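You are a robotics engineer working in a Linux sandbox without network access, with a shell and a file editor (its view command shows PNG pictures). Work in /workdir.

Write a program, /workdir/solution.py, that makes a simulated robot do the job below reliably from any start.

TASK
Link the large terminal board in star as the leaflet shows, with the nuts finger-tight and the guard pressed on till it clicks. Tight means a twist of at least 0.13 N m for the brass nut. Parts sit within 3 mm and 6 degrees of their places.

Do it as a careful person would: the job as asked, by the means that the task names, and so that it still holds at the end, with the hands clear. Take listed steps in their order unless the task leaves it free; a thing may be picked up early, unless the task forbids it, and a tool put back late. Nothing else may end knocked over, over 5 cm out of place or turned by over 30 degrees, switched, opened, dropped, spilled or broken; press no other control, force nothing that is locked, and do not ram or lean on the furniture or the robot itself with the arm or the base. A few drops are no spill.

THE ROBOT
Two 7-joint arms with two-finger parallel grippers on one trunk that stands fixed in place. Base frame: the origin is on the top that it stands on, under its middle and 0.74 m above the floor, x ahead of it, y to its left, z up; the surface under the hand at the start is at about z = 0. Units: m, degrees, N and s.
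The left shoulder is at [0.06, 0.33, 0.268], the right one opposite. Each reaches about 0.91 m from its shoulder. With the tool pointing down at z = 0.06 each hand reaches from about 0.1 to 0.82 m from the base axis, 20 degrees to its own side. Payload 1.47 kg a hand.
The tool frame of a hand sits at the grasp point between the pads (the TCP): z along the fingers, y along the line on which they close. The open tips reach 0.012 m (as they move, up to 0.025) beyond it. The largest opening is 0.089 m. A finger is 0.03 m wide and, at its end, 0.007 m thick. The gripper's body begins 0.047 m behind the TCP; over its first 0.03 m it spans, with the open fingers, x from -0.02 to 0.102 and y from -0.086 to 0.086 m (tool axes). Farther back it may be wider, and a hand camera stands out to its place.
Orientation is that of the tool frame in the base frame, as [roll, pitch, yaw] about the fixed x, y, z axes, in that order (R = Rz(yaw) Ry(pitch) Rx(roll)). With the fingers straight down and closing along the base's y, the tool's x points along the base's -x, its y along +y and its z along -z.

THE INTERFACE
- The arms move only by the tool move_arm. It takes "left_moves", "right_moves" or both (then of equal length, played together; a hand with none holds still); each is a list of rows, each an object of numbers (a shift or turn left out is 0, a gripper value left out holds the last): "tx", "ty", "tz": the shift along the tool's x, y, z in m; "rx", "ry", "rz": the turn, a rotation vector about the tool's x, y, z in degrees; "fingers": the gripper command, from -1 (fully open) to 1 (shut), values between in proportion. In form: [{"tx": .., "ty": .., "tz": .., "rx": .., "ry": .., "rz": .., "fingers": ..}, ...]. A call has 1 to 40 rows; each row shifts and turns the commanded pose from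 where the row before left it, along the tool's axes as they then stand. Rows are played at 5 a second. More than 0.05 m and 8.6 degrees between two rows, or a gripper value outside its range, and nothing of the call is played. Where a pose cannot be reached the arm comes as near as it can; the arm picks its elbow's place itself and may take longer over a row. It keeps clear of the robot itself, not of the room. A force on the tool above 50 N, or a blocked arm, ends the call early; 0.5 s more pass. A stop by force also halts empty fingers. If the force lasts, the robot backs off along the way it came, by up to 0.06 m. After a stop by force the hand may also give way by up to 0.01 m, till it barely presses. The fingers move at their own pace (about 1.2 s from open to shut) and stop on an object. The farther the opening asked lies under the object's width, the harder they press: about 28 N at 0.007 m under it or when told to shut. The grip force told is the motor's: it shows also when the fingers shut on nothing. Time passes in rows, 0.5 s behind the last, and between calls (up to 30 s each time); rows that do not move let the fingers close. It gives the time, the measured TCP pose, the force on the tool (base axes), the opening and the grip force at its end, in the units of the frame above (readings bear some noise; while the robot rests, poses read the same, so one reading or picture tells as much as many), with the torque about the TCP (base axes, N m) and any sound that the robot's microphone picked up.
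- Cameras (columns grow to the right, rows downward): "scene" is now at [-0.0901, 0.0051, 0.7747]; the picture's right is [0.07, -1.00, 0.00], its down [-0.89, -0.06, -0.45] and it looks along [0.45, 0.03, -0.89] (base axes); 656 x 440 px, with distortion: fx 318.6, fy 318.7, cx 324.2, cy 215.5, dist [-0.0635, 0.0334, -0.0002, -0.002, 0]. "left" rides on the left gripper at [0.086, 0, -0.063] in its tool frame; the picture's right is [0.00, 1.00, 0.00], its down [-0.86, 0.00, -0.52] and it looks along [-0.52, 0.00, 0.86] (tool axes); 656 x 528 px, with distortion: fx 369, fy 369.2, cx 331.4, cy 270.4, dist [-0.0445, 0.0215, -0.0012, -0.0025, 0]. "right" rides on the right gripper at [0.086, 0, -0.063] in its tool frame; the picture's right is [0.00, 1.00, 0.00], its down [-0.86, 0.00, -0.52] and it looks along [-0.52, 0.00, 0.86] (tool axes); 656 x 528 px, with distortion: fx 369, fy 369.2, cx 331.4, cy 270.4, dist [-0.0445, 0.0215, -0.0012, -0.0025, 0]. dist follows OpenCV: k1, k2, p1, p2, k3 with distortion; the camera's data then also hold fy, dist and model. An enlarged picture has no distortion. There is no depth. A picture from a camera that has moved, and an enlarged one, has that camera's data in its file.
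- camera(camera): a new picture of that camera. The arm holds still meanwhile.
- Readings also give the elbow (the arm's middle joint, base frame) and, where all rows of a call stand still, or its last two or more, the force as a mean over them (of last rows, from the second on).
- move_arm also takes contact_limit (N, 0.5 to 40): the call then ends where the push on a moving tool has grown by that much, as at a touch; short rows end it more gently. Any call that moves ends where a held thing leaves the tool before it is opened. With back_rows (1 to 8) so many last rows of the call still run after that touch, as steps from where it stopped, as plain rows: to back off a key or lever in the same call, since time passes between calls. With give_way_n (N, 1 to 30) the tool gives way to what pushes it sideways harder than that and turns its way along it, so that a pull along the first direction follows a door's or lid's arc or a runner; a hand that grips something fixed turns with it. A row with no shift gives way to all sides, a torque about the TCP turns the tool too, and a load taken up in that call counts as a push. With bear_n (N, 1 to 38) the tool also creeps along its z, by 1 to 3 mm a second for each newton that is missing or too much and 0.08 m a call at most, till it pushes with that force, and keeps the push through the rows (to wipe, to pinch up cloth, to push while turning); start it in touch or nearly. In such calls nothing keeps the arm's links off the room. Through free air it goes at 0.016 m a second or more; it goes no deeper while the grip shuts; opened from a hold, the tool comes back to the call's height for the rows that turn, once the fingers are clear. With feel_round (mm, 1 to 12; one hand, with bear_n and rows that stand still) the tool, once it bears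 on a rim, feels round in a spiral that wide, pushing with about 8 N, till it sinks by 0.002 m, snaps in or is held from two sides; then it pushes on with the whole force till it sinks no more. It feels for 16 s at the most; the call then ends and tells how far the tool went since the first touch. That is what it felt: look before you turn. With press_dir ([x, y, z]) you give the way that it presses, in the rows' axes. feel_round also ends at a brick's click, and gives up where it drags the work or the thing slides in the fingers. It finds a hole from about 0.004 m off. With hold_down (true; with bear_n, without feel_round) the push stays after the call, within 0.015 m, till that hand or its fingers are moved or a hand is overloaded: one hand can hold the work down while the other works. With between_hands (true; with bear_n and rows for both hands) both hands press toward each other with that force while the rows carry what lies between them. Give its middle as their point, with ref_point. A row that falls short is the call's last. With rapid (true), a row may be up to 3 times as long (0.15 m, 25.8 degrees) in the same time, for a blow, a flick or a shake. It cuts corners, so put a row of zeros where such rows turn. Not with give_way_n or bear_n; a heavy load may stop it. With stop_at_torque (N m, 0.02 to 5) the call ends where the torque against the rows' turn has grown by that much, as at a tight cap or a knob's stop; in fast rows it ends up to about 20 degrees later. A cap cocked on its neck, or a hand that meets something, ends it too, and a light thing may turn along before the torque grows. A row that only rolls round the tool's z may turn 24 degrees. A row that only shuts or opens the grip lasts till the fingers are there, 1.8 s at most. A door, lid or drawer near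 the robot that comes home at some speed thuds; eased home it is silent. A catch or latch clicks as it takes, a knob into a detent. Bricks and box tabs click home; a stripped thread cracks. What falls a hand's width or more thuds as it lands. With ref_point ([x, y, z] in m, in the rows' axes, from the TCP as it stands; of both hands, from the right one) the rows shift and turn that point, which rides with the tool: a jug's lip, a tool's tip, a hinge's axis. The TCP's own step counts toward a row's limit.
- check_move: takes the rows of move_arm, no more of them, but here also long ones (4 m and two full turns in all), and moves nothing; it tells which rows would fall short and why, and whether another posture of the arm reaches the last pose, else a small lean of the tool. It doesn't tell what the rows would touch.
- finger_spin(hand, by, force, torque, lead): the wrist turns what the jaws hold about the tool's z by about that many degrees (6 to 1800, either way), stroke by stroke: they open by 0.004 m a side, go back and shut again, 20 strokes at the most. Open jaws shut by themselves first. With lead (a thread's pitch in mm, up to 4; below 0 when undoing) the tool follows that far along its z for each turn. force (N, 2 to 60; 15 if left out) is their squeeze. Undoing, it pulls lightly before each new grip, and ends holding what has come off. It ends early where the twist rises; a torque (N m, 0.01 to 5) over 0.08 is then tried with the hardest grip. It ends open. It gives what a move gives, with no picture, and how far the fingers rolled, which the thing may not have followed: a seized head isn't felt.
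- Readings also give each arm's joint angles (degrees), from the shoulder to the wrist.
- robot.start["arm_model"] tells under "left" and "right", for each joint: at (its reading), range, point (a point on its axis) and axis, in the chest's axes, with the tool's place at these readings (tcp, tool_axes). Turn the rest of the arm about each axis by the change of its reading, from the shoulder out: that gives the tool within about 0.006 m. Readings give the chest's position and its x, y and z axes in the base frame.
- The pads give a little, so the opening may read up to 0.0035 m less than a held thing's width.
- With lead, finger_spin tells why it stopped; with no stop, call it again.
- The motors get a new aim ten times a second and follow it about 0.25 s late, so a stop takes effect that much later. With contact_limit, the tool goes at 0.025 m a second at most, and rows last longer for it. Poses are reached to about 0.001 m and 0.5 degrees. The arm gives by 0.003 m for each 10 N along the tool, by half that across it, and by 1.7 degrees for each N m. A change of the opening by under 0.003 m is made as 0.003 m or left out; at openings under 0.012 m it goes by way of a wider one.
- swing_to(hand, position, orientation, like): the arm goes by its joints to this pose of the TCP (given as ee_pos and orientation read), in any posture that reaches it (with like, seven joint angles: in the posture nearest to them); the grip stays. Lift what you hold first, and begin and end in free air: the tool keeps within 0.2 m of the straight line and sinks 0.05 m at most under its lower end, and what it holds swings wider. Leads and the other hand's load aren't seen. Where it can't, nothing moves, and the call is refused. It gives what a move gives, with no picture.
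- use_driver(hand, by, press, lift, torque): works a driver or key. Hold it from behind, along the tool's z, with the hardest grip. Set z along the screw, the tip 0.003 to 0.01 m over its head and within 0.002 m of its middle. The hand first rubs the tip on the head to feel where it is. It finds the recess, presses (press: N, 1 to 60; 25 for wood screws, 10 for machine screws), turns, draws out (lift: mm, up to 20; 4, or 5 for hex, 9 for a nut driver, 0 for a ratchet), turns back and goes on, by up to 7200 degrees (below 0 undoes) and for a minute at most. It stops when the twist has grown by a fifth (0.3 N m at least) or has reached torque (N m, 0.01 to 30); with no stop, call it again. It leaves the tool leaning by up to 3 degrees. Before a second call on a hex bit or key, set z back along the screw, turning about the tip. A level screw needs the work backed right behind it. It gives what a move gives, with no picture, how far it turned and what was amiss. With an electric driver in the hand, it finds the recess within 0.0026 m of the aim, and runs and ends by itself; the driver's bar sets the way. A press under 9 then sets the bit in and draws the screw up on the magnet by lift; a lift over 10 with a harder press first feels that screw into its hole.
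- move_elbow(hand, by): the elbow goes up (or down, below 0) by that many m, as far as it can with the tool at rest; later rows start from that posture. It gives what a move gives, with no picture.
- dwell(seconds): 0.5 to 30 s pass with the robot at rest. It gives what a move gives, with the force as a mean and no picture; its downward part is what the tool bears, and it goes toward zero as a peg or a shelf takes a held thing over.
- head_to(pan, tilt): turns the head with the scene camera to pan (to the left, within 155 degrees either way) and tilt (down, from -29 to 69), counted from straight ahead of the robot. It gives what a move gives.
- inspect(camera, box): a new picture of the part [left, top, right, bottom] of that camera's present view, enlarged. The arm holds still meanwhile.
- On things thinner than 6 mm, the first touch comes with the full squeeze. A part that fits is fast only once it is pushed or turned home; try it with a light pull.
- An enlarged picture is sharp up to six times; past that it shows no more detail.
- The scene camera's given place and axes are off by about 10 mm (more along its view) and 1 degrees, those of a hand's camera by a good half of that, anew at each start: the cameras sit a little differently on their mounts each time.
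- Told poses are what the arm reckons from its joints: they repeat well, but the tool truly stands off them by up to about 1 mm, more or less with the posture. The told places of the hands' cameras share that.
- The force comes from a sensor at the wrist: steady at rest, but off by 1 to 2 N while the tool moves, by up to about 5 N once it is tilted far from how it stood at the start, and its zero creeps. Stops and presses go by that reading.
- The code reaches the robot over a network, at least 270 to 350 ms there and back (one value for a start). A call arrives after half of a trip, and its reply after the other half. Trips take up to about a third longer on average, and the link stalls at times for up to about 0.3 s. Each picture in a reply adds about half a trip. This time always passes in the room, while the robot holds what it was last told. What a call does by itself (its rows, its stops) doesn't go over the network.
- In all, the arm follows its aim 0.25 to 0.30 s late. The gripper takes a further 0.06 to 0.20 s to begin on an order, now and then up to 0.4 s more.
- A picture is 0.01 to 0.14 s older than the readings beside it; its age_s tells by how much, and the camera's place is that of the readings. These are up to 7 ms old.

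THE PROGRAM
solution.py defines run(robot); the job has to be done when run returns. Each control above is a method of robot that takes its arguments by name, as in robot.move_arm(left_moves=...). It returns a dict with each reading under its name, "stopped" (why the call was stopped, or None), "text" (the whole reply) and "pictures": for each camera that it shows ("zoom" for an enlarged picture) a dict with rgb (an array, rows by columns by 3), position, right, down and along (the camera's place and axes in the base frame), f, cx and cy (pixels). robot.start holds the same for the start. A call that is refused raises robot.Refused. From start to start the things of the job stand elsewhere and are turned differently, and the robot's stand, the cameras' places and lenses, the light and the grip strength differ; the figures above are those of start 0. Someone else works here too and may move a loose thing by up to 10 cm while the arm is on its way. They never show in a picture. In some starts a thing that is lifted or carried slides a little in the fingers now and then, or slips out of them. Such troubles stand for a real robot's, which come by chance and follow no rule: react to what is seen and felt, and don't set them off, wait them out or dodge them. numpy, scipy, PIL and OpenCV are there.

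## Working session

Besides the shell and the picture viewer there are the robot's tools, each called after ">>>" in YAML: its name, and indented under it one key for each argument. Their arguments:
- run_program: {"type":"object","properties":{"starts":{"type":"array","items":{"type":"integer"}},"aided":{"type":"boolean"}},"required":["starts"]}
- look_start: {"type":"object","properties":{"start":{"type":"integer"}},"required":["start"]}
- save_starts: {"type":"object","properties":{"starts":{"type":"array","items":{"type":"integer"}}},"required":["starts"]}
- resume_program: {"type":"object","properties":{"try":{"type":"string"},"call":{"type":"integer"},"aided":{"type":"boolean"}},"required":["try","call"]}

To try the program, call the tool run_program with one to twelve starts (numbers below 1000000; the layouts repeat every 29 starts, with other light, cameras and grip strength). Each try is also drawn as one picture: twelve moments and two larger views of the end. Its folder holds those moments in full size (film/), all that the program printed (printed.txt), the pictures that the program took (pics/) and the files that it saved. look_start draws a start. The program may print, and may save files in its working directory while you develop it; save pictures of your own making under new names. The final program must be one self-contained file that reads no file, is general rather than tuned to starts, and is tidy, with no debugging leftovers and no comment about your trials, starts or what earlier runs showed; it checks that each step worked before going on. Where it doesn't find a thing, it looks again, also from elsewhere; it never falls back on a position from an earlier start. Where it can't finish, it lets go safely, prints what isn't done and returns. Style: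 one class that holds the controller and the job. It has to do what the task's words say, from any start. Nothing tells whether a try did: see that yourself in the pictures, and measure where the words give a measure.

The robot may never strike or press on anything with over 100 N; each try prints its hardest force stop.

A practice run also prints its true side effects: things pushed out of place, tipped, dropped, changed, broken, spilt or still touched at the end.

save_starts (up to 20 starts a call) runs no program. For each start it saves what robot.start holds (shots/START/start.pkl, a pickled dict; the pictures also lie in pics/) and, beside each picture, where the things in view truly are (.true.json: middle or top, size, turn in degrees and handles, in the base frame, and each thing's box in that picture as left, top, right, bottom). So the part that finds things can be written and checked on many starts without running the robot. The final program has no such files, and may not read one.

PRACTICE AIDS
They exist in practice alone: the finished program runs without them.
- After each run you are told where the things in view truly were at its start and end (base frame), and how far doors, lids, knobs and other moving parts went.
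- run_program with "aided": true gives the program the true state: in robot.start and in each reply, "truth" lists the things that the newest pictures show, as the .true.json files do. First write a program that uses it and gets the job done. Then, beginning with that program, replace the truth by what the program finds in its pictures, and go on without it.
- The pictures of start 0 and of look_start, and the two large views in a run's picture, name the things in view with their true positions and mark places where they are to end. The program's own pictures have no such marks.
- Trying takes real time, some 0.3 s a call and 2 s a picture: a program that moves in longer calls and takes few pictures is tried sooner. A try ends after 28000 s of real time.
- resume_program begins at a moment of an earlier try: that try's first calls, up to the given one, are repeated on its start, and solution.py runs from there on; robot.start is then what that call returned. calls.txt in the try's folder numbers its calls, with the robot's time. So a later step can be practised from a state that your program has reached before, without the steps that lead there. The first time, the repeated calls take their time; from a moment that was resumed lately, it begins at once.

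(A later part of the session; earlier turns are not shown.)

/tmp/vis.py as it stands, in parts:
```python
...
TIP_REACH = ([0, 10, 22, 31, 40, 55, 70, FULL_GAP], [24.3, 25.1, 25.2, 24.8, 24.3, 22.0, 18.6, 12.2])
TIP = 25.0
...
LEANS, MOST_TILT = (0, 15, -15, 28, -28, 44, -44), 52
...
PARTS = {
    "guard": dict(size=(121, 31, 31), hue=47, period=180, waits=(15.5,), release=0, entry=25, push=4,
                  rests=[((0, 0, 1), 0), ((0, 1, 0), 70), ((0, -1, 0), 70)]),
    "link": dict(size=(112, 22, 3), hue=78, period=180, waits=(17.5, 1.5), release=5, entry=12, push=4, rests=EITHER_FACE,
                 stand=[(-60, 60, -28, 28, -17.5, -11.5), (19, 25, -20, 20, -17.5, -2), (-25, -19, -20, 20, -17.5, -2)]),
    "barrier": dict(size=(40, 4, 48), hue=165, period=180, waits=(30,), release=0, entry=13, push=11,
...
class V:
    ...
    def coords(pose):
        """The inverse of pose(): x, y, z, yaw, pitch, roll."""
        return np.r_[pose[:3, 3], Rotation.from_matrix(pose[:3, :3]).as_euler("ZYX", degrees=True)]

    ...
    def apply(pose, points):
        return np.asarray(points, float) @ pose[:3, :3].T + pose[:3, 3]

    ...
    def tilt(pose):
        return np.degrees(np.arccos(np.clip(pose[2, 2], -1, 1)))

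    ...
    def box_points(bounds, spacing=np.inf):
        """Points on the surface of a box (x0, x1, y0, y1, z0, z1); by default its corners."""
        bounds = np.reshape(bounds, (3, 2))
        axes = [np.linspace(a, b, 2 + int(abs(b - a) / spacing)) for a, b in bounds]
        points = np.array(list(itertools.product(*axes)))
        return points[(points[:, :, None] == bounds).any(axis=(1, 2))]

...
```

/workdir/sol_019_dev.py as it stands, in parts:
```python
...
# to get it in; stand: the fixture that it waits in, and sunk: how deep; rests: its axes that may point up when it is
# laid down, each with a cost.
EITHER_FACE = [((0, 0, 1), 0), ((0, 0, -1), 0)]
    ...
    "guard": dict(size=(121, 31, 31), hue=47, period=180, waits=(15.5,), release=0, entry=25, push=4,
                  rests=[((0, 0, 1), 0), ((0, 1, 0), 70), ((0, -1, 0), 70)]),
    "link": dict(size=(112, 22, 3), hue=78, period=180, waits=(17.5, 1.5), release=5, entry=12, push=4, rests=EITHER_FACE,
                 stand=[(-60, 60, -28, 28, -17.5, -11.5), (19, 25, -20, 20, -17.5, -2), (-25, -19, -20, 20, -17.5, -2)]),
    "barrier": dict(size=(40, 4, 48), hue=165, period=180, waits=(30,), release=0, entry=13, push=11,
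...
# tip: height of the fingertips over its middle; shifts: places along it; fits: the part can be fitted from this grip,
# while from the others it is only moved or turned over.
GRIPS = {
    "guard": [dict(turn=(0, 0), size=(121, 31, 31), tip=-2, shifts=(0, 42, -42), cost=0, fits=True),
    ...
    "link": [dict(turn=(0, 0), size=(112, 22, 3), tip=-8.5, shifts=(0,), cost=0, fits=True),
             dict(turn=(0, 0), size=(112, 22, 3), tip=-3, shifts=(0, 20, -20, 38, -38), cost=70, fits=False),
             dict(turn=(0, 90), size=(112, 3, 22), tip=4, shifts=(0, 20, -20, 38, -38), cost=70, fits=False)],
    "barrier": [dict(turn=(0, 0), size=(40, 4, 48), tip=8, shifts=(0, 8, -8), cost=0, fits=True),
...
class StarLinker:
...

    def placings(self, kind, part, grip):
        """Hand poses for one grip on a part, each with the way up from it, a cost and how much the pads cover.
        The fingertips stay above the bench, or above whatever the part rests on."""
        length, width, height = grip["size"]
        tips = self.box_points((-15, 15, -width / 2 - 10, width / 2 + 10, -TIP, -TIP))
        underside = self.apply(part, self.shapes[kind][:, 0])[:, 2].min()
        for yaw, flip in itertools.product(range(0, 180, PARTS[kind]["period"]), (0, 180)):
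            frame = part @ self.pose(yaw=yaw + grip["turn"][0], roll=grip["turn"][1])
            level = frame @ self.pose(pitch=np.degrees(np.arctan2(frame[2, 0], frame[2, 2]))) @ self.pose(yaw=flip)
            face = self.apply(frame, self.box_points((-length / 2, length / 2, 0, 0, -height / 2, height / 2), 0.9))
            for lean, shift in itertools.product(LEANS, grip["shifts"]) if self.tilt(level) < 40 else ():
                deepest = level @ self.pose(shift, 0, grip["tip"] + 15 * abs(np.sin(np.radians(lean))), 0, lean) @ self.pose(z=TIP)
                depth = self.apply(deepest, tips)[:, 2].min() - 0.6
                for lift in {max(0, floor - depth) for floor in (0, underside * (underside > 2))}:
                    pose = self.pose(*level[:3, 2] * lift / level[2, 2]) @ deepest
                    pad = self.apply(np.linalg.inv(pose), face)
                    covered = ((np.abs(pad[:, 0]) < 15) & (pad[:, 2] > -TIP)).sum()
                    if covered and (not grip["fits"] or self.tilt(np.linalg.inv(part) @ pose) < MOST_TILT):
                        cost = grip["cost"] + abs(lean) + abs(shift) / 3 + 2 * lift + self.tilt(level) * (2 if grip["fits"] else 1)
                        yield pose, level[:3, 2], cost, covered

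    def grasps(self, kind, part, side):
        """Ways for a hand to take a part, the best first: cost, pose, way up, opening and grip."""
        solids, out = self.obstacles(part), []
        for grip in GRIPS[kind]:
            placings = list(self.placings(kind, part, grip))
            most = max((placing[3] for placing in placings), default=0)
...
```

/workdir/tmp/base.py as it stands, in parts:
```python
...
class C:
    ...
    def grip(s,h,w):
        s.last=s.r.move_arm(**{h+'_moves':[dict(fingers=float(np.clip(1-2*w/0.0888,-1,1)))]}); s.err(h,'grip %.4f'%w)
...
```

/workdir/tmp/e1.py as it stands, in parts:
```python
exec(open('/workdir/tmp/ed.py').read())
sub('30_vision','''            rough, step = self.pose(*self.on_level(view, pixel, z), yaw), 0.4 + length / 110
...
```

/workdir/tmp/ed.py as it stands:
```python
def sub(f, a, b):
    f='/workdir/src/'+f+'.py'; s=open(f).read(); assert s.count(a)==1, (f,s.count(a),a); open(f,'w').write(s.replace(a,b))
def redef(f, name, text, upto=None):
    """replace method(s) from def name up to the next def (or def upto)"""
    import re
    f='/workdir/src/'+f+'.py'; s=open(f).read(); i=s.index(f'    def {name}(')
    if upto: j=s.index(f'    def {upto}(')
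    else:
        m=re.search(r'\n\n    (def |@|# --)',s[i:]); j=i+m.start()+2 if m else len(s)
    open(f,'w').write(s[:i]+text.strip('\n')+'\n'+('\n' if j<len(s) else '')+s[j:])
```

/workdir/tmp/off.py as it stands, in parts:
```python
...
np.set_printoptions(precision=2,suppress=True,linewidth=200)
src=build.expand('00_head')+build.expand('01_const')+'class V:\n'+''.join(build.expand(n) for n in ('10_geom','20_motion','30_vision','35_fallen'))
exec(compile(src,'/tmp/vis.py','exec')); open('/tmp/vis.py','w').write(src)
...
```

```bash
cd /workdir && sed -n '528,548p' runs/020_start157/log.txt | sed -E 's/ +/ /g' | cut -c1-330; grep -h -B1 "feel_round" runs/019_*/log.txt runs/020_*/log.txt | grep -v "^--" | sed -E 's/ +/ /g; s/\{[^}]*\}//; s/stopped in row ([0-9]+).*got"/stop \1/' | cut -c1-250
```

```text
 #503 t1065 move_arm r [3] {'contact_limit': 20} [ 242.6 -201.4 47.5 91.8 -0.4 0.3] F [ 0.1 0.5 -0.5] g40.0 
< take barrier = True (0.0s)
< pick = None (9.4s)
> lay_down
< laying_pose = [ 0. 0. 24.5 0. 0.1 0. ] (0.0s)
 #505 t1074 move_arm r [37] [142.3 133.2 67.6 -10.3 0.1 -0. ] F [ 0.1 0.4 -0.3] g40.0 
 #506 t1076 move_arm r [2] {'contact_limit': 8} [141.2 132.6 40.2 -9.8 0.1 -0.1] F [ 0.4 0.2 -0.1] g40.0 
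 #507 t1078 move_arm r [3] {'contact_limit': 3} [141.9 132.5 25.2 -9.8 0.1 -0. ] F [0. 0.4 0.4] g40.0 
 #508 t1079 move_arm r [1] [142.3 132.2 25.1 -9.8 0.1 -0. ] F [ 0.2 0.3 -0.3] g49.1 
 #509 t1081 move_arm r [4] [142. 132.5 69.7 -9.8 0.1 -0. ] F [ 0. 0.3 -0.3] g48.9 
< lay_down = None [] (0.2s)
> pick barrier [-25. 22.5 60. 0. 0. 0. ]
> study barrier [141.5 132.6 2.7]
 #510 t1082 move_arm r [3] [141.4 132.5 150. -9.8 0.1 -0. ] F [ 0.3 0.2 -0.5] g48.9 
 #511 t1091 move_arm r [40] [ 218.3 -553.3 362.1 137.7 0.4 -0.4] F [ 0.1 0.3 -0.5] g48.9 
 #512 t1093 move_arm r [5] [ 124.1 -600.4 361.7 103.7 0.2 -0.4] F [ 0. 0.2 -0.6] g49.1 
 #513 t1097 swing_to r [] [ 159. -727.8 359.8 104. 0.1 0.1] F [ 0.2 0.2 -0.4] g49.1 
 #514 t1101 swing_to l [] [ 127.6 602. 360.3 -104.1 0.1 0. ] F [ 0.5 -0.1 0.3] g26.5 
 #515 t1106 move_arm l [19] [313.4 211.5 360. 155. 0. 0.1] F [0.6 0.1 0.3] g26.5 
 #517 t1110 move_arm l [14] [ 219. 181.7 235.2 -149.9 0. 0.1] F [ 0.5 -0.1 0.1] g88.8 ['stops so far: 1', "stopped in row 10 (left hand): the arm was blocked (arm near the robot's body); the commanded pose is now the measured one"]
 #519 t1113 move_arm l [9] [169. 121.1 150.2 157.4 0. -0.2] F [0.3 0.2 0.1] g88.8 ['stops so far: 1']
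 #178 t640 move_arm l [3]  [383.5 -45.1 87. 120.4 0.2 -0.3] F [-0.5 0.6 0.4] g16.8 ["stop 3]
 #179 t648 move_arm l [10]  [382.5 -44.3 83. 120.6 0.9 -0.9] F [-0.7 -0.3 0.7] g16.8 ['the left tool went since the first touch: [-0.001, 0.0011, -0.0035]', 'stopped in row 10 (left hand): it sank and bears again, or is held from two sides; the comma
 #273 t961 move_arm r [4]  [335.3 -21.9 104. 180. 0.1 0.2] F [0.3 0. 0. ] g4.0 ["stop 4]
 #274 t964 move_arm r [10]  [334.6 -21.8 92.8 179.9 0.3 0.5] F [-0.2 0. 1.3] g4.0 ['the right tool went since the first touch: [-0.0007, -0.0001, -0.0102]', 'stopped in row 10 (right hand): it sank and bears again, or is held from two sides; the comm
 #105 t208 move_arm l [4]  [382.6 5.7 80.5 90. 15.1 -0. ] F [0.1 0.2 0.5] g22.0 ["stop 4]
 #106 t211 move_arm l [10]  [382.1 6.8 64.4 90.1 15.5 0. ] F [-0.3 1. 0.7] g22.0 ['the left tool went since the first touch: [-0.0006, 0.0011, -0.0159]', 'stopped in row 10 (left hand): it sank and bears again, or is held from two sides; the commande
 #163 t304 move_arm l [3]  [382.2 45.4 85.3 119.6 0.1 0.1] F [-0.6 -0.5 0.6] g16.8 ["stop 3]
 #164 t312 move_arm l [10]  [381.6 45.8 83.5 119.8 2.1 -0.5] F [ 0.5 -0.7 0.4] g16.8 ['the left tool went since the first touch: [-0.0005, 0.0004, -0.0017]', 'stopped in row 10 (left hand): it sank and bears again, or is held from two sides; the comm
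 #253 t912 move_arm r [4]  [ 336.3 23.2 104.2 -179.4 -0.4 0.3] F [-0.7 -0.5 0.4] g4.0 ["stop 4]
 #254 t930 move_arm r [10]  [ 334.3 22.1 92.7 -178.8 0.6 -0.7] F [ 0.6 -1.4 8.5] g4.0 ['the right tool went since the first touch: [-0.0013, -0.0012, -0.0001]']
 #280 t969 move_arm r [4]  [ 335.3 -20.5 106.2 -179.3 -0.2 0. ] F [-0.6 -0.3 0.9] g4.0 ["stop 3]
 #281 t974 move_arm r [10]  [ 335.2 -22.2 93.3 -179.5 -0.1 0.1] F [-0.5 -0.2 0.9] g4.0 ['the right tool went since the first touch: [-0.0006, -0.0018, -0.013]', 'stopped in row 10 (right hand): it sank and bears again, or is held from two sides; the 
 #121 t396 move_arm l [3]  [ 282.4 -100.7 86.5 120.2 0.9 -0.2] F [0. 0.3 0.7] g16.9 ["stop 3]
 #122 t405 move_arm l [10]  [281.6 -99.5 83. 120.2 1.6 -0.8] F [ 0.6 -0.9 0.3] g16.9 ['the left tool went since the first touch: [-0.0008, 0.0012, -0.0033]', 'stopped in row 10 (left hand): it sank and bears again, or is held from two sides; the comm
 #226 t892 move_arm r [4]  [ 242.5 -122. 109.5 179.9 -14.9 0. ] F [-0.5 0.3 1.1] g3.9 ["stop 3]
 #227 t895 move_arm r [10]  [ 242.1 -121.7 98.4 179.7 -15.3 0.2] F [-0.5 -0.1 2. ] g3.9 ['the right tool went since the first touch: [-0.0003, 0.0002, -0.0109]', 'stopped in row 10 (right hand): it sank and bears again, or is held from two sides; the
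 #67 t146 move_arm l [4]  [ 382.1 -100.7 77.8 90.7 -0.2 -0.2] F [ 0.4 0.6 -0.1] g21.6 ["stop 4]
 #68 t149 move_arm l [10]  [ 382.2 -100.4 62.7 90.1 0.2 0. ] F [-0.2 0.8 2.2] g21.6 ['the left tool went since the first touch: [0.0, 0.0001, -0.0152]', 'stopped in row 10 (left hand): it sank and bears again, or is held from two sides; the commanded
 #147 t585 move_arm l [3]  [ 382.9 -144.7 85.7 120.3 0.2 -0.1] F [-0.4 0.2 0.7] g16.7 ["stop 3]
 #148 t596 move_arm l [10]  [ 382. -144.6 81.7 120.6 0.5 -0.4] F [0.1 0.2 0.9] g16.7 ['the left tool went since the first touch: [-0.0006, 0.0004, -0.0033]', 'stopped in row 10 (left hand): it sank and bears again, or is held from two sides; the comm
 #179 t809 move_arm r [4]  [335.3 -76.3 104.7 179.9 -0.4 0.2] F [-0.8 -0.8 1.7] g4.0 ["stop 3]
 #180 t812 move_arm r [10]  [333.7 -77.1 93. 179.9 -0.2 0. ] F [-0.4 -0.1 1.9] g4.0 ['the right tool went since the first touch: [-0.0013, -0.0009, -0.0114]', 'stopped in row 10 (right hand): it sank and bears again, or is held from two sides; the co
 #206 t852 move_arm r [4]  [ 334.9 -121.5 103.7 180. -0.1 0.1] F [-0.1 -0.4 0.4] g4.0 ["stop 4]
 #207 t870 move_arm r [10]  [ 333.5 -121.8 92.6 -179.3 0.7 0.2] F [0.5 1.6 6.4] g4.0 ['the right tool went since the first touch: [-0.0012, -0.0005, -0.0001]']
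 #70 t153 move_arm l [4]  [382.4 -0.4 76.5 90.3 -0.6 -0.1] F [ 0.2 -0.3 -0.3] g21.8 ["stop 4]
 #71 t172 move_arm l [10]  [383.2 0.4 61.4 90.1 -0.7 0.4] F [-10.9 -3.6 9.5] g21.8 ['the left tool went since the first touch: [0.0003, 0.0008, -0.0005]']
 #120 t395 move_arm l [3]  [282.9 -99.9 86.9 119.6 -0.5 0.1] F [-0.5 0.5 -0.1] g16.8 ["stop 3]
 #121 t403 move_arm l [10]  [281.8 -99. 83.3 119.7 -0.7 0. ] F [-0.1 -0.3 -0.1] g16.8 ['the left tool went since the first touch: [-0.0011, 0.0008, -0.0033]', 'stopped in row 10 (left hand): it sank and bears again, or is held from two sides; the com
 #207 t854 move_arm r [4]  [ 248.9 -123. 109.4 180. -14.9 0.1] F [-2. -0.3 0.6] g4.1 ["stop 3]
 #208 t857 move_arm r [10]  [ 250. -122.3 97.9 -179.7 -16.1 -0.2] F [-0.3 -0.3 1.3] g4.1 ['the right tool went since the first touch: [0.0008, 0.0005, -0.0115]', 'stopped in row 10 (right hand): it sank and bears again, or is held from two sides; the
 #67 t154 move_arm l [4]  [382.4 -51.1 78.9 89.8 0.4 0.3] F [0.2 0.5 0.7] g21.9 ["stop 4]
 #68 t172 move_arm l [10]  [382.8 -49.2 61.9 90.4 0.4 0.1] F [ 1.2 -3.7 2.5] g21.9 ['the left tool went since the first touch: [-0.0001, 0.0013, -0.0012]']
 #89 t218 move_arm l [3]  [383.4 -6.1 87. 119.5 0.2 0. ] F [-0.3 -0.3 -0.1] g16.8 ["stop 3]
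 #90 t227 move_arm l [10]  [382.4 -4.4 82.2 119.5 0. -0.5] F [-0.3 -0.3 1. ] g16.8 ['the left tool went since the first touch: [-0.0012, 0.0016, -0.0044]', 'stopped in row 10 (left hand): it sank and bears again, or is held from two sides; the comman
 #148 t624 move_arm l [3]  [383.4 -96.4 87.1 119.8 -0.2 0.1] F [-0.5 -0.4 1.1] g16.8 ["stop 3]
 #149 t633 move_arm l [10]  [382.8 -95. 82.8 120. 0.2 -0.4] F [-0.1 -0.2 1.4] g16.8 ['the left tool went since the first touch: [-0.0008, 0.0012, -0.004]', 'stopped in row 10 (left hand): it sank and bears again, or is held from two sides; the comman
 #206 t887 move_arm r [4]  [ 334.4 -71.6 106.3 -179.9 -0.1 0.1] F [-0.2 0.8 -1.2] g3.9 ["stop 3]
 #207 t898 move_arm r [10]  [333.9 -74.9 95.3 179.8 0.2 -3. ] F [0.1 0.8 0.4] g3.9 ['the right tool went since the first touch: [-0.0005, -0.0034, -0.0002]', 'stopped in row 10 (right hand): it sank and bears again, or is held from two sides; the com
 #237 t901 move_arm r [4]  [336.7 -71.3 104.7 180. 0. 0.4] F [ 0.2 -0.8 -0.1] g4.0 ["stop 4]
 #238 t911 move_arm r [10]  [336.1 -74.9 93.4 179.9 -0.2 -3. ] F [-0.6 -0.3 1.5] g4.0 ['the right tool went since the first touch: [-0.0001, -0.0033, -0.0001]', 'stopped in row 10 (right hand): it sank and bears again, or is held from two sides; the 
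 #320 t1014 move_arm r [6]  [383.5 -44.8 86.8 -90.1 -14.3 0.1] F [-0.6 0.8 -0.4] g30.4 ["stop 6]
 #321 t1032 move_arm r [10]  [382.6 -42.1 78.8 -90. -15.7 -0.1] F [-0.4 -1.2 8.8] g30.4 ['the right tool went since the first touch: [-0.0002, 0.001, -0.0002]']
 #66 t152 move_arm l [4]  [232.6 -6.5 80.2 89.4 -14.7 -0. ] F [ 0.2 0.1 -0.4] g22.1 ["stop 3]
 #67 t162 move_arm l [10]  [232.7 -7.9 64.3 89.9 -15.6 0.1] F [ 0.4 0.2 -0.5] g22.1 ['the left tool went since the first touch: [0.0003, -0.0011, -0.0004]', 'stopped in row 10 (left hand): it sank and bears again, or is held from two sides; the comma
 #151 t449 move_arm l [3]  [234. -2.4 89.6 119.1 14.7 -0.3] F [-0.2 0.7 0.4] g16.8 ["stop 3]
 #152 t456 move_arm l [10]  [233.4 -0.9 85.5 119.4 14.3 0.3] F [-0.3 0.3 1. ] g16.8 ['the left tool went since the first touch: [-0.0009, 0.0015, -0.0038]', 'stopped in row 10 (left hand): it sank and bears again, or is held from two sides; the comma
 #257 t898 move_arm r [4]  [ 204.6 -24. 109.5 -179.6 -27.8 -0.3] F [-0.8 -0.1 0.8] g4.0 ["stop 3]
 #258 t903 move_arm r [10]  [ 204.8 -23.5 96.3 -179.3 -28.2 -1.4] F [-1. -0.7 0.7] g4.0 ['the right tool went since the first touch: [0.0003, 0.0005, -0.013]', 'stopped in row 10 (right hand): it sank and bears again, or is held from two sides; the c
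 #337 t1091 move_arm r [6]  [233.1 50. 80. -90.1 0.2 -0.2] F [-0.5 0. 0.2] g30.5 ["stop 6]
 #338 t1102 move_arm r [10]  [232.7 48.9 75.7 -89.3 -0.5 -0.4] F [-0.8 0.7 1.5] g30.5 ['the right tool went since the first touch: [-0.0004, -0.0011, -0.0037]', 'stopped in row 10 (right hand): it sank and bears again, or is held from two sides; the 
 #164 t611 move_arm l [3]  [ 336.5 -102. 90.4 119.9 -14.6 0. ] F [-0.5 -0.8 0.9] g16.8 ["stop 3]
 #165 t618 move_arm l [10]  [ 335.9 -101. 86.9 120. -14. -0.4] F [-0.3 0.2 1.5] g16.8 ['the left tool went since the first touch: [-0.0009, 0.0007, -0.0003]', 'stopped in row 10 (left hand): it sank and bears again, or is held from two sides; the com
 #87 t195 move_arm l [3]  [236.9 38. 86.8 120.6 -0.3 -0.1] F [-0.4 0.2 0.6] g16.8 ["stop 3]
 #88 t202 move_arm l [10]  [235.8 39.7 82.7 120.3 -0.4 -0.1] F [-0.1 -0.4 0.5] g16.8 ['the left tool went since the first touch: [-0.0009, 0.0016, -0.0036]', 'stopped in row 10 (left hand): it sank and bears again, or is held from two sides; the comm
 #218 t851 move_arm r [4]  [203.8 -23. 108.6 179.3 -28.1 0. ] F [-1. 1.5 -1.3] g4.0 ["stop 4]
 #219 t855 move_arm r [10]  [203.1 -22.1 97.1 179. -28.2 1. ] F [ 0. 0.3 -0.2] g4.0 ['the right tool went since the first touch: [-0.0009, 0.0007, -0.0114]', 'stopped in row 10 (right hand): it sank and bears again, or is held from two sides; the com
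 #679 t1285 move_arm l [3]  [332.8 -42.7 89.3 120.2 -14.5 0.2] F [-1.1 -0.3 0.9] g16.8 ["stop 3]
 #680 t1294 move_arm l [10]  [331. -42.6 84.9 120.8 -14.1 -0.6] F [-0.5 -0.7 0.8] g17.2 ['the left tool went since the first touch: [-0.0017, 0.0003, -0.0039]', 'stopped in row 10 (left hand): it sank and bears again, or is held from two sides; the c
 #767 t1458 move_arm r [4]  [294.7 -22.7 104.5 179.8 0. 0.1] F [-0.6 -0.5 -0.3] g4.0 ["stop 4]
 #768 t1461 move_arm r [10]  [294.2 -23.6 93.3 179.8 -0.2 -0.3] F [-0.2 -0.1 0.7] g4.0 ['the right tool went since the first touch: [-0.0004, -0.0012, -0.0112]', 'stopped in row 10 (right hand): it sank and bears again, or is held from two sides; the
 #1402 t2617 move_arm l [3]  [333.1 -50.2 86.1 120.2 0.1 -0.1] F [-1. -0.7 -0.2] g16.7 ["stop 3]
 #1403 t2626 move_arm l [10]  [333.2 -50. 82.2 120. 1.2 -0.1] F [-1.1 -0.3 -0.1] g16.7 ['the left tool went since the first touch: [-0.0004, 0.0005, -0.0013]', 'stopped in row 10 (left hand): it sank and bears again, or is held from two sides; the co
 #1483 t2784 move_arm r [4]  [276.3 -26.7 104.2 180. 0.5 0.3] F [-0.7 -0.8 1.5] g4.0 ["stop 3]
 #1484 t2787 move_arm r [10]  [276. -26.7 93.4 180. 0. 0.9] F [-0.3 -0.6 1.8] g4.0 ['the right tool went since the first touch: [0.0003, -0.0004, -0.01]', 'stopped in row 10 (right hand): it sank and bears again, or is held from two sides; the comman
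 #258 t497 move_arm l [4]  [332.9 -49.1 84.6 90. -0.3 0.1] F [ 0.1 0.7 -0.3] g21.9 ["stop 4]
 #259 t513 move_arm l [10]  [333.6 -48.3 67.9 90.2 0.2 -0.1] F [ 0.4 0.2 -0.1] g21.9 ['the left tool went since the first touch: [-0.0001, 0.0002, -0.0019]', 'stopped in row 10 (left hand): it sank and bears again, or is held from two sides; the comm
 #661 t1366 move_arm r [4]  [290.8 -72.7 111.7 179.9 -15. 0.1] F [-0.1 0.9 1. ] g4.1 ['stops so far: 1', "stop 4]
 #662 t1370 move_arm r [10]  [291. -72.2 100.7 179.6 -15.6 0.7] F [-0.4 -0.1 1.5] g4.1 ['the right tool went since the first touch: [0.0001, 0.0004, -0.0109]', 'stops so far: 1', 'stopped in row 10 (right hand): it sank and bears again, or is held fr
 #373 t789 move_arm r [4]  [336.3 98.6 91.7 -90.8 -46.3 0.4] F [ 0.1 -0.4 0.9] g40.1 ["stop 4]
 #374 t796 move_arm r [10]  [339.8 97.4 76.5 -90.9 -49.5 0.3] F [-0.3 -0.3 1.7] g40.1 ['the right tool went since the first touch: [0.0033, -0.0013, -0.0147]', 'stopped in row 10 (right hand): it sank and bears again, or is held from two sides; the c
 #392 t754 move_arm r [4]  [ 336.5 -122.6 103.6 -179.6 -0.1 0.1] F [-0.3 0.7 -0.4] g4.2 ["stop 4]
 #393 t762 move_arm r [10]  [ 335. -121.8 93.1 179.9 1. 0.5] F [-0.2 -0.5 1.1] g4.2 ['the right tool went since the first touch: [-0.0015, 0.0012, 0.0003]', 'stopped in row 10 (right hand): it sank and bears again, or is held from two sides; the comm
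 #718 t1410 move_arm r [4]  [ 335.9 -172.3 103.8 180. -0.2 -0.1] F [ 0.4 -1.1 1.6] g4.0 ["stop 4]
 #719 t1428 move_arm r [10]  [ 333.6 -175.3 93.2 180. 1.7 -2.3] F [11. 5.1 8.9] g4.0 ['the right tool went since the first touch: [-0.0024, -0.0032, 0.0001]']
 #455 t902 move_arm r [4]  [ 335.7 27. 103.8 -179.8 0.3 -0.1] F [0.6 0.5 0. ] g4.0 ["stop 4]
 #456 t918 move_arm r [10]  [335.1 26. 92.4 179.9 0.7 -0.9] F [0.1 2.2 1.1] g4.0 ['the right tool went since the first touch: [-0.0007, -0.0009, -0.0001]', 'stopped in row 10 (right hand): it sank and bears again, or is held from two sides; the comma
 #390 t752 move_arm r [4]  [ 337.3 -122.5 104.5 180. 0. -0. ] F [-0.5 -0.6 1.7] g4.1 ["stop 4]
 #391 t755 move_arm r [10]  [ 336.6 -122.6 93.4 179.8 0.1 0.1] F [-0.4 -0.8 1.9] g4.1 ['the right tool went since the first touch: [-0.0009, -0.0003, -0.0111]', 'stopped in row 10 (right hand): it sank and bears again, or is held from two sides; the 
 #620 t1138 move_arm l [3]  [383.3 -0.5 86.3 120. -0.1 -0.4] F [-0.8 -1. 0.4] g16.6 ["stop 3]
 #621 t1148 move_arm l [10]  [381.5 -0.3 82.6 120.1 0.2 -1.1] F [-0.3 -1. -0.3] g17.3 ['the left tool went since the first touch: [-0.0015, 0.0002, -0.0036]', 'stopped in row 10 (left hand): it sank and bears again, or is held from two sides; the com
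 #640 t1180 move_arm l [3]  [382.1 -45.4 86.2 120. 0. 0.2] F [-0.5 -0.8 -0.8] g16.6 ["stop 3]
 #641 t1189 move_arm l [10]  [381.4 -44.9 82. 120.3 1.4 -0.5] F [ 0.1 -1.2 0. ] g16.6 ['the left tool went since the first touch: [-0.0011, 0.0005, -0.004]', 'stopped in row 10 (left hand): it sank and bears again, or is held from two sides; the comm
 #743 t1374 move_arm r [4]  [334.5 49.4 84.8 -90. -46.2 0.4] F [-1.2 0.6 2.3] g40.0 ["stop 4]
 #744 t1391 move_arm r [10]  [334.8 47. 84. -89.7 -46.1 1. ] F [ 2.3 2. 10.7] g40.0 ['the right tool went since the first touch: [0.0, -0.0024, -0.0005]']
 #749 t1397 move_arm r [4]  [334.6 48.4 84. -90. -46.5 0.4] F [-1.4 0.5 2.9] g40.0 ["stop 4]
 #750 t1404 move_arm r [10]  [333. 45.1 68.9 -91.1 -50.1 0.6] F [-1.3 -0.2 3.5] g40.0 ['the right tool went since the first touch: [-0.0013, -0.0033, -0.0146]', 'stopped in row 10 (right hand): it sank and bears again, or is held from two sides; the 
 #835 t1542 move_arm r [4]  [334.5 -22.5 103.8 179.8 0.3 -0.3] F [-1. 0.7 2.6] g3.8 ["stop 4]
 #836 t1553 move_arm r [10]  [ 332.4 -22.2 92.7 -179.9 1.3 -0.2] F [-0.4 0.3 3.1] g3.8 ['the right tool went since the first touch: [-0.0015, 0.0002, 0.0001]', 'stopped in row 10 (right hand): it sank and bears again, or is held from two sides; the c
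 #599 t1159 move_arm r [4]  [ 242.2 -71. 108.4 -179.8 -15. 0. ] F [0.1 0.9 1.5] g4.2 ["stop 3]
 #600 t1163 move_arm r [10]  [ 241.9 -72.6 95.5 -179.9 -15.2 -0.1] F [-0.3 0.5 2.3] g4.2 ['the right tool went since the first touch: [-0.0007, -0.0019, -0.013]', 'stopped in row 10 (right hand): it sank and bears again, or is held from two sides; th
```

```bash
cd /workdir && cat > tmp/e2.py <<'EOF'
exec(open('/workdir/tmp/ed.py').read())
sub('01_const','''                  rests=[((0, 0, 1), 0), ((0, 1, 0), 70), ((0, -1, 0), 70)]),''','''                  rests=[((0, 0, 1), 0), ((0, 1, 0), 100), ((0, -1, 0), 100)], rolls=(62,)),''')
sub('01_const','''stand=[(-60, 60, -28, 28, -17.5, -11.5), (19, 25, -20, 20, -17.5, -2), (-25, -19, -20, 20, -17.5, -2)]),''','''stand=[(-61, 61, -30, 30, -17.5, -11.5), (19, 25, -26, 26, -17.5, -2), (-25, -19, -26, 26, -17.5, -2)]),''')
sub('01_const','''# laid down, each with a cost.''','''# laid down, each with a cost, and rolls: how far the hand may tilt for that.''')
sub('01_const','''             dict(turn=(0, 0), size=(112, 22, 3), tip=-3, shifts=(0, 20, -20, 38, -38), cost=70, fits=False),
             dict(turn=(0, 90), size=(112, 3, 22), tip=4, shifts=(0, 20, -20, 38, -38), cost=70, fits=False)],''','''             dict(turn=(0, 0), size=(112, 22, 3), tip=-3, shifts=ALONG_LINK, cost=70, fits=False),
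             dict(turn=(0, 90), size=(112, 3, 22), tip=4, shifts=ALONG_LINK, cost=70, fits=False),
             *[dict(turn=(0, roll), size=(112, 16, 18), tip=4, shifts=ALONG_LINK, cost=110, fits=False, rights=True)
               for roll in (45, -45)]],''')
sub('01_const','''# while from the others it is only moved or turned over.
''','''# while from the others it is only moved or turned over; rights: the jaws turn a leaning part as they shut.
ALONG_LINK = (0, 22, -22, 34, -34, 46, -46)
''')
redef('50_take','placings','''
    def placings(self, kind, part, grip):
        """Hand poses for one grip on a part, each with the way up from it, a cost, how much the pads cover, and
        whether the fingertips are held back by the bench, or by whatever else the part rests on."""
        length, width, height = grip["size"]
        reach = np.interp(width, *TIP_REACH)
        tips = self.box_points((-15, 15, -width / 2 - 10, width / 2 + 10, -reach, -reach))
        underside = self.apply(part, self.shapes[kind][:, 0])[:, 2].min()
        for yaw, flip in itertools.product(range(0, 180, PARTS[kind]["period"]), (0, 180)):
            frame = part @ self.pose(yaw=yaw + grip["turn"][0], roll=grip["turn"][1])
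            level = frame @ self.pose(pitch=np.degrees(np.arctan2(frame[2, 0], frame[2, 2]))) @ self.pose(yaw=flip)
            if self.tilt(level) < (20 if "rights" in grip else 2.5):
                level = self.pose(*self.coords(level)[:4])
            face = self.apply(frame, self.box_points((-length / 2, length / 2, 0, 0, -height / 2, height / 2), 0.9))
            for lean, shift in itertools.product(LEANS, grip["shifts"]) if self.tilt(level) < 40 else ():
                middle = self.pose(*frame[:3, 0] * shift * (not grip["fits"]) * (length > 100)) @ level
                deepest = level @ self.pose(shift, 0, grip["tip"] + 15 * abs(np.sin(np.radians(lean))), 0, lean) @ self.pose(z=TIP)
                depth = self.apply(deepest, tips)[:, 2].min() - 0.6
                for lift in {max(0, floor - depth) for floor in (0, underside * (underside > 2))}:
                    pose = self.pose(*level[:3, 2] * lift / level[2, 2]) @ deepest
                    pad = self.apply(np.linalg.inv(pose), face)
                    covered = ((np.abs(pad[:, 0]) < 15) & (pad[:, 2] > -reach)).sum()
                    if covered and (not grip["fits"] or self.tilt(np.linalg.inv(part) @ pose) < MOST_TILT):
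                        cost = grip["cost"] + abs(lean) + abs(shift) / 3 + 2 * lift + self.tilt(level) * (2 if grip["fits"] else 1)
                        yield pose, level[:3, 2], cost, covered, lift > 0
''')
EOF
echo; grep -n "def \|^[A-Z]" tmp/drops.py | head -20; sed -n 1,40p tmp/drops.py
```

```text
3:def unpack(p): return dict(camera=p['camera'],lens=p['lens'],told=p['told'],rgb=cv2.imdecode(p['png'],1).astype(np.float32))
4:def cases(v,kinds=None,pat='015_*'):
10:def crop(v,vw,c,r,n=200):
exec(open('/workdir/tmp/off.py').read())
import glob
def unpack(p): return dict(camera=p['camera'],lens=p['lens'],told=p['told'],rgb=cv2.imdecode(p['png'],1).astype(np.float32))
def cases(v,kinds=None,pat='015_*'):
    for f in sorted(glob.glob(f'/workdir/runs/{pat}/drops.pkl')):
        d=pickle.load(open(f,'rb')); v.mount_error=d['mount']; v.board=d['board']; v.furniture=d['furniture']; v.stands=d['stands']
        for p in d['parts']:
            if p['views'] and (not kinds or p['kind'] in kinds):
                yield f.split('/')[3][9:],d,p,np.array(p['truth']['centre'])*1000,[unpack(x) for x in p['views']]
def crop(v,vw,c,r,n=200):
    uv=v.project(vw,c); k=n/2/(r*v.scale(vw,c)); M=np.array([[k,0,n/2-k*uv[0]],[0,k,n/2-k*uv[1]]])
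    return cv2.warpAffine(vw['rgb'],M,(n,n),flags=cv2.INTER_CUBIC).clip(0,255).astype(np.uint8),M
```

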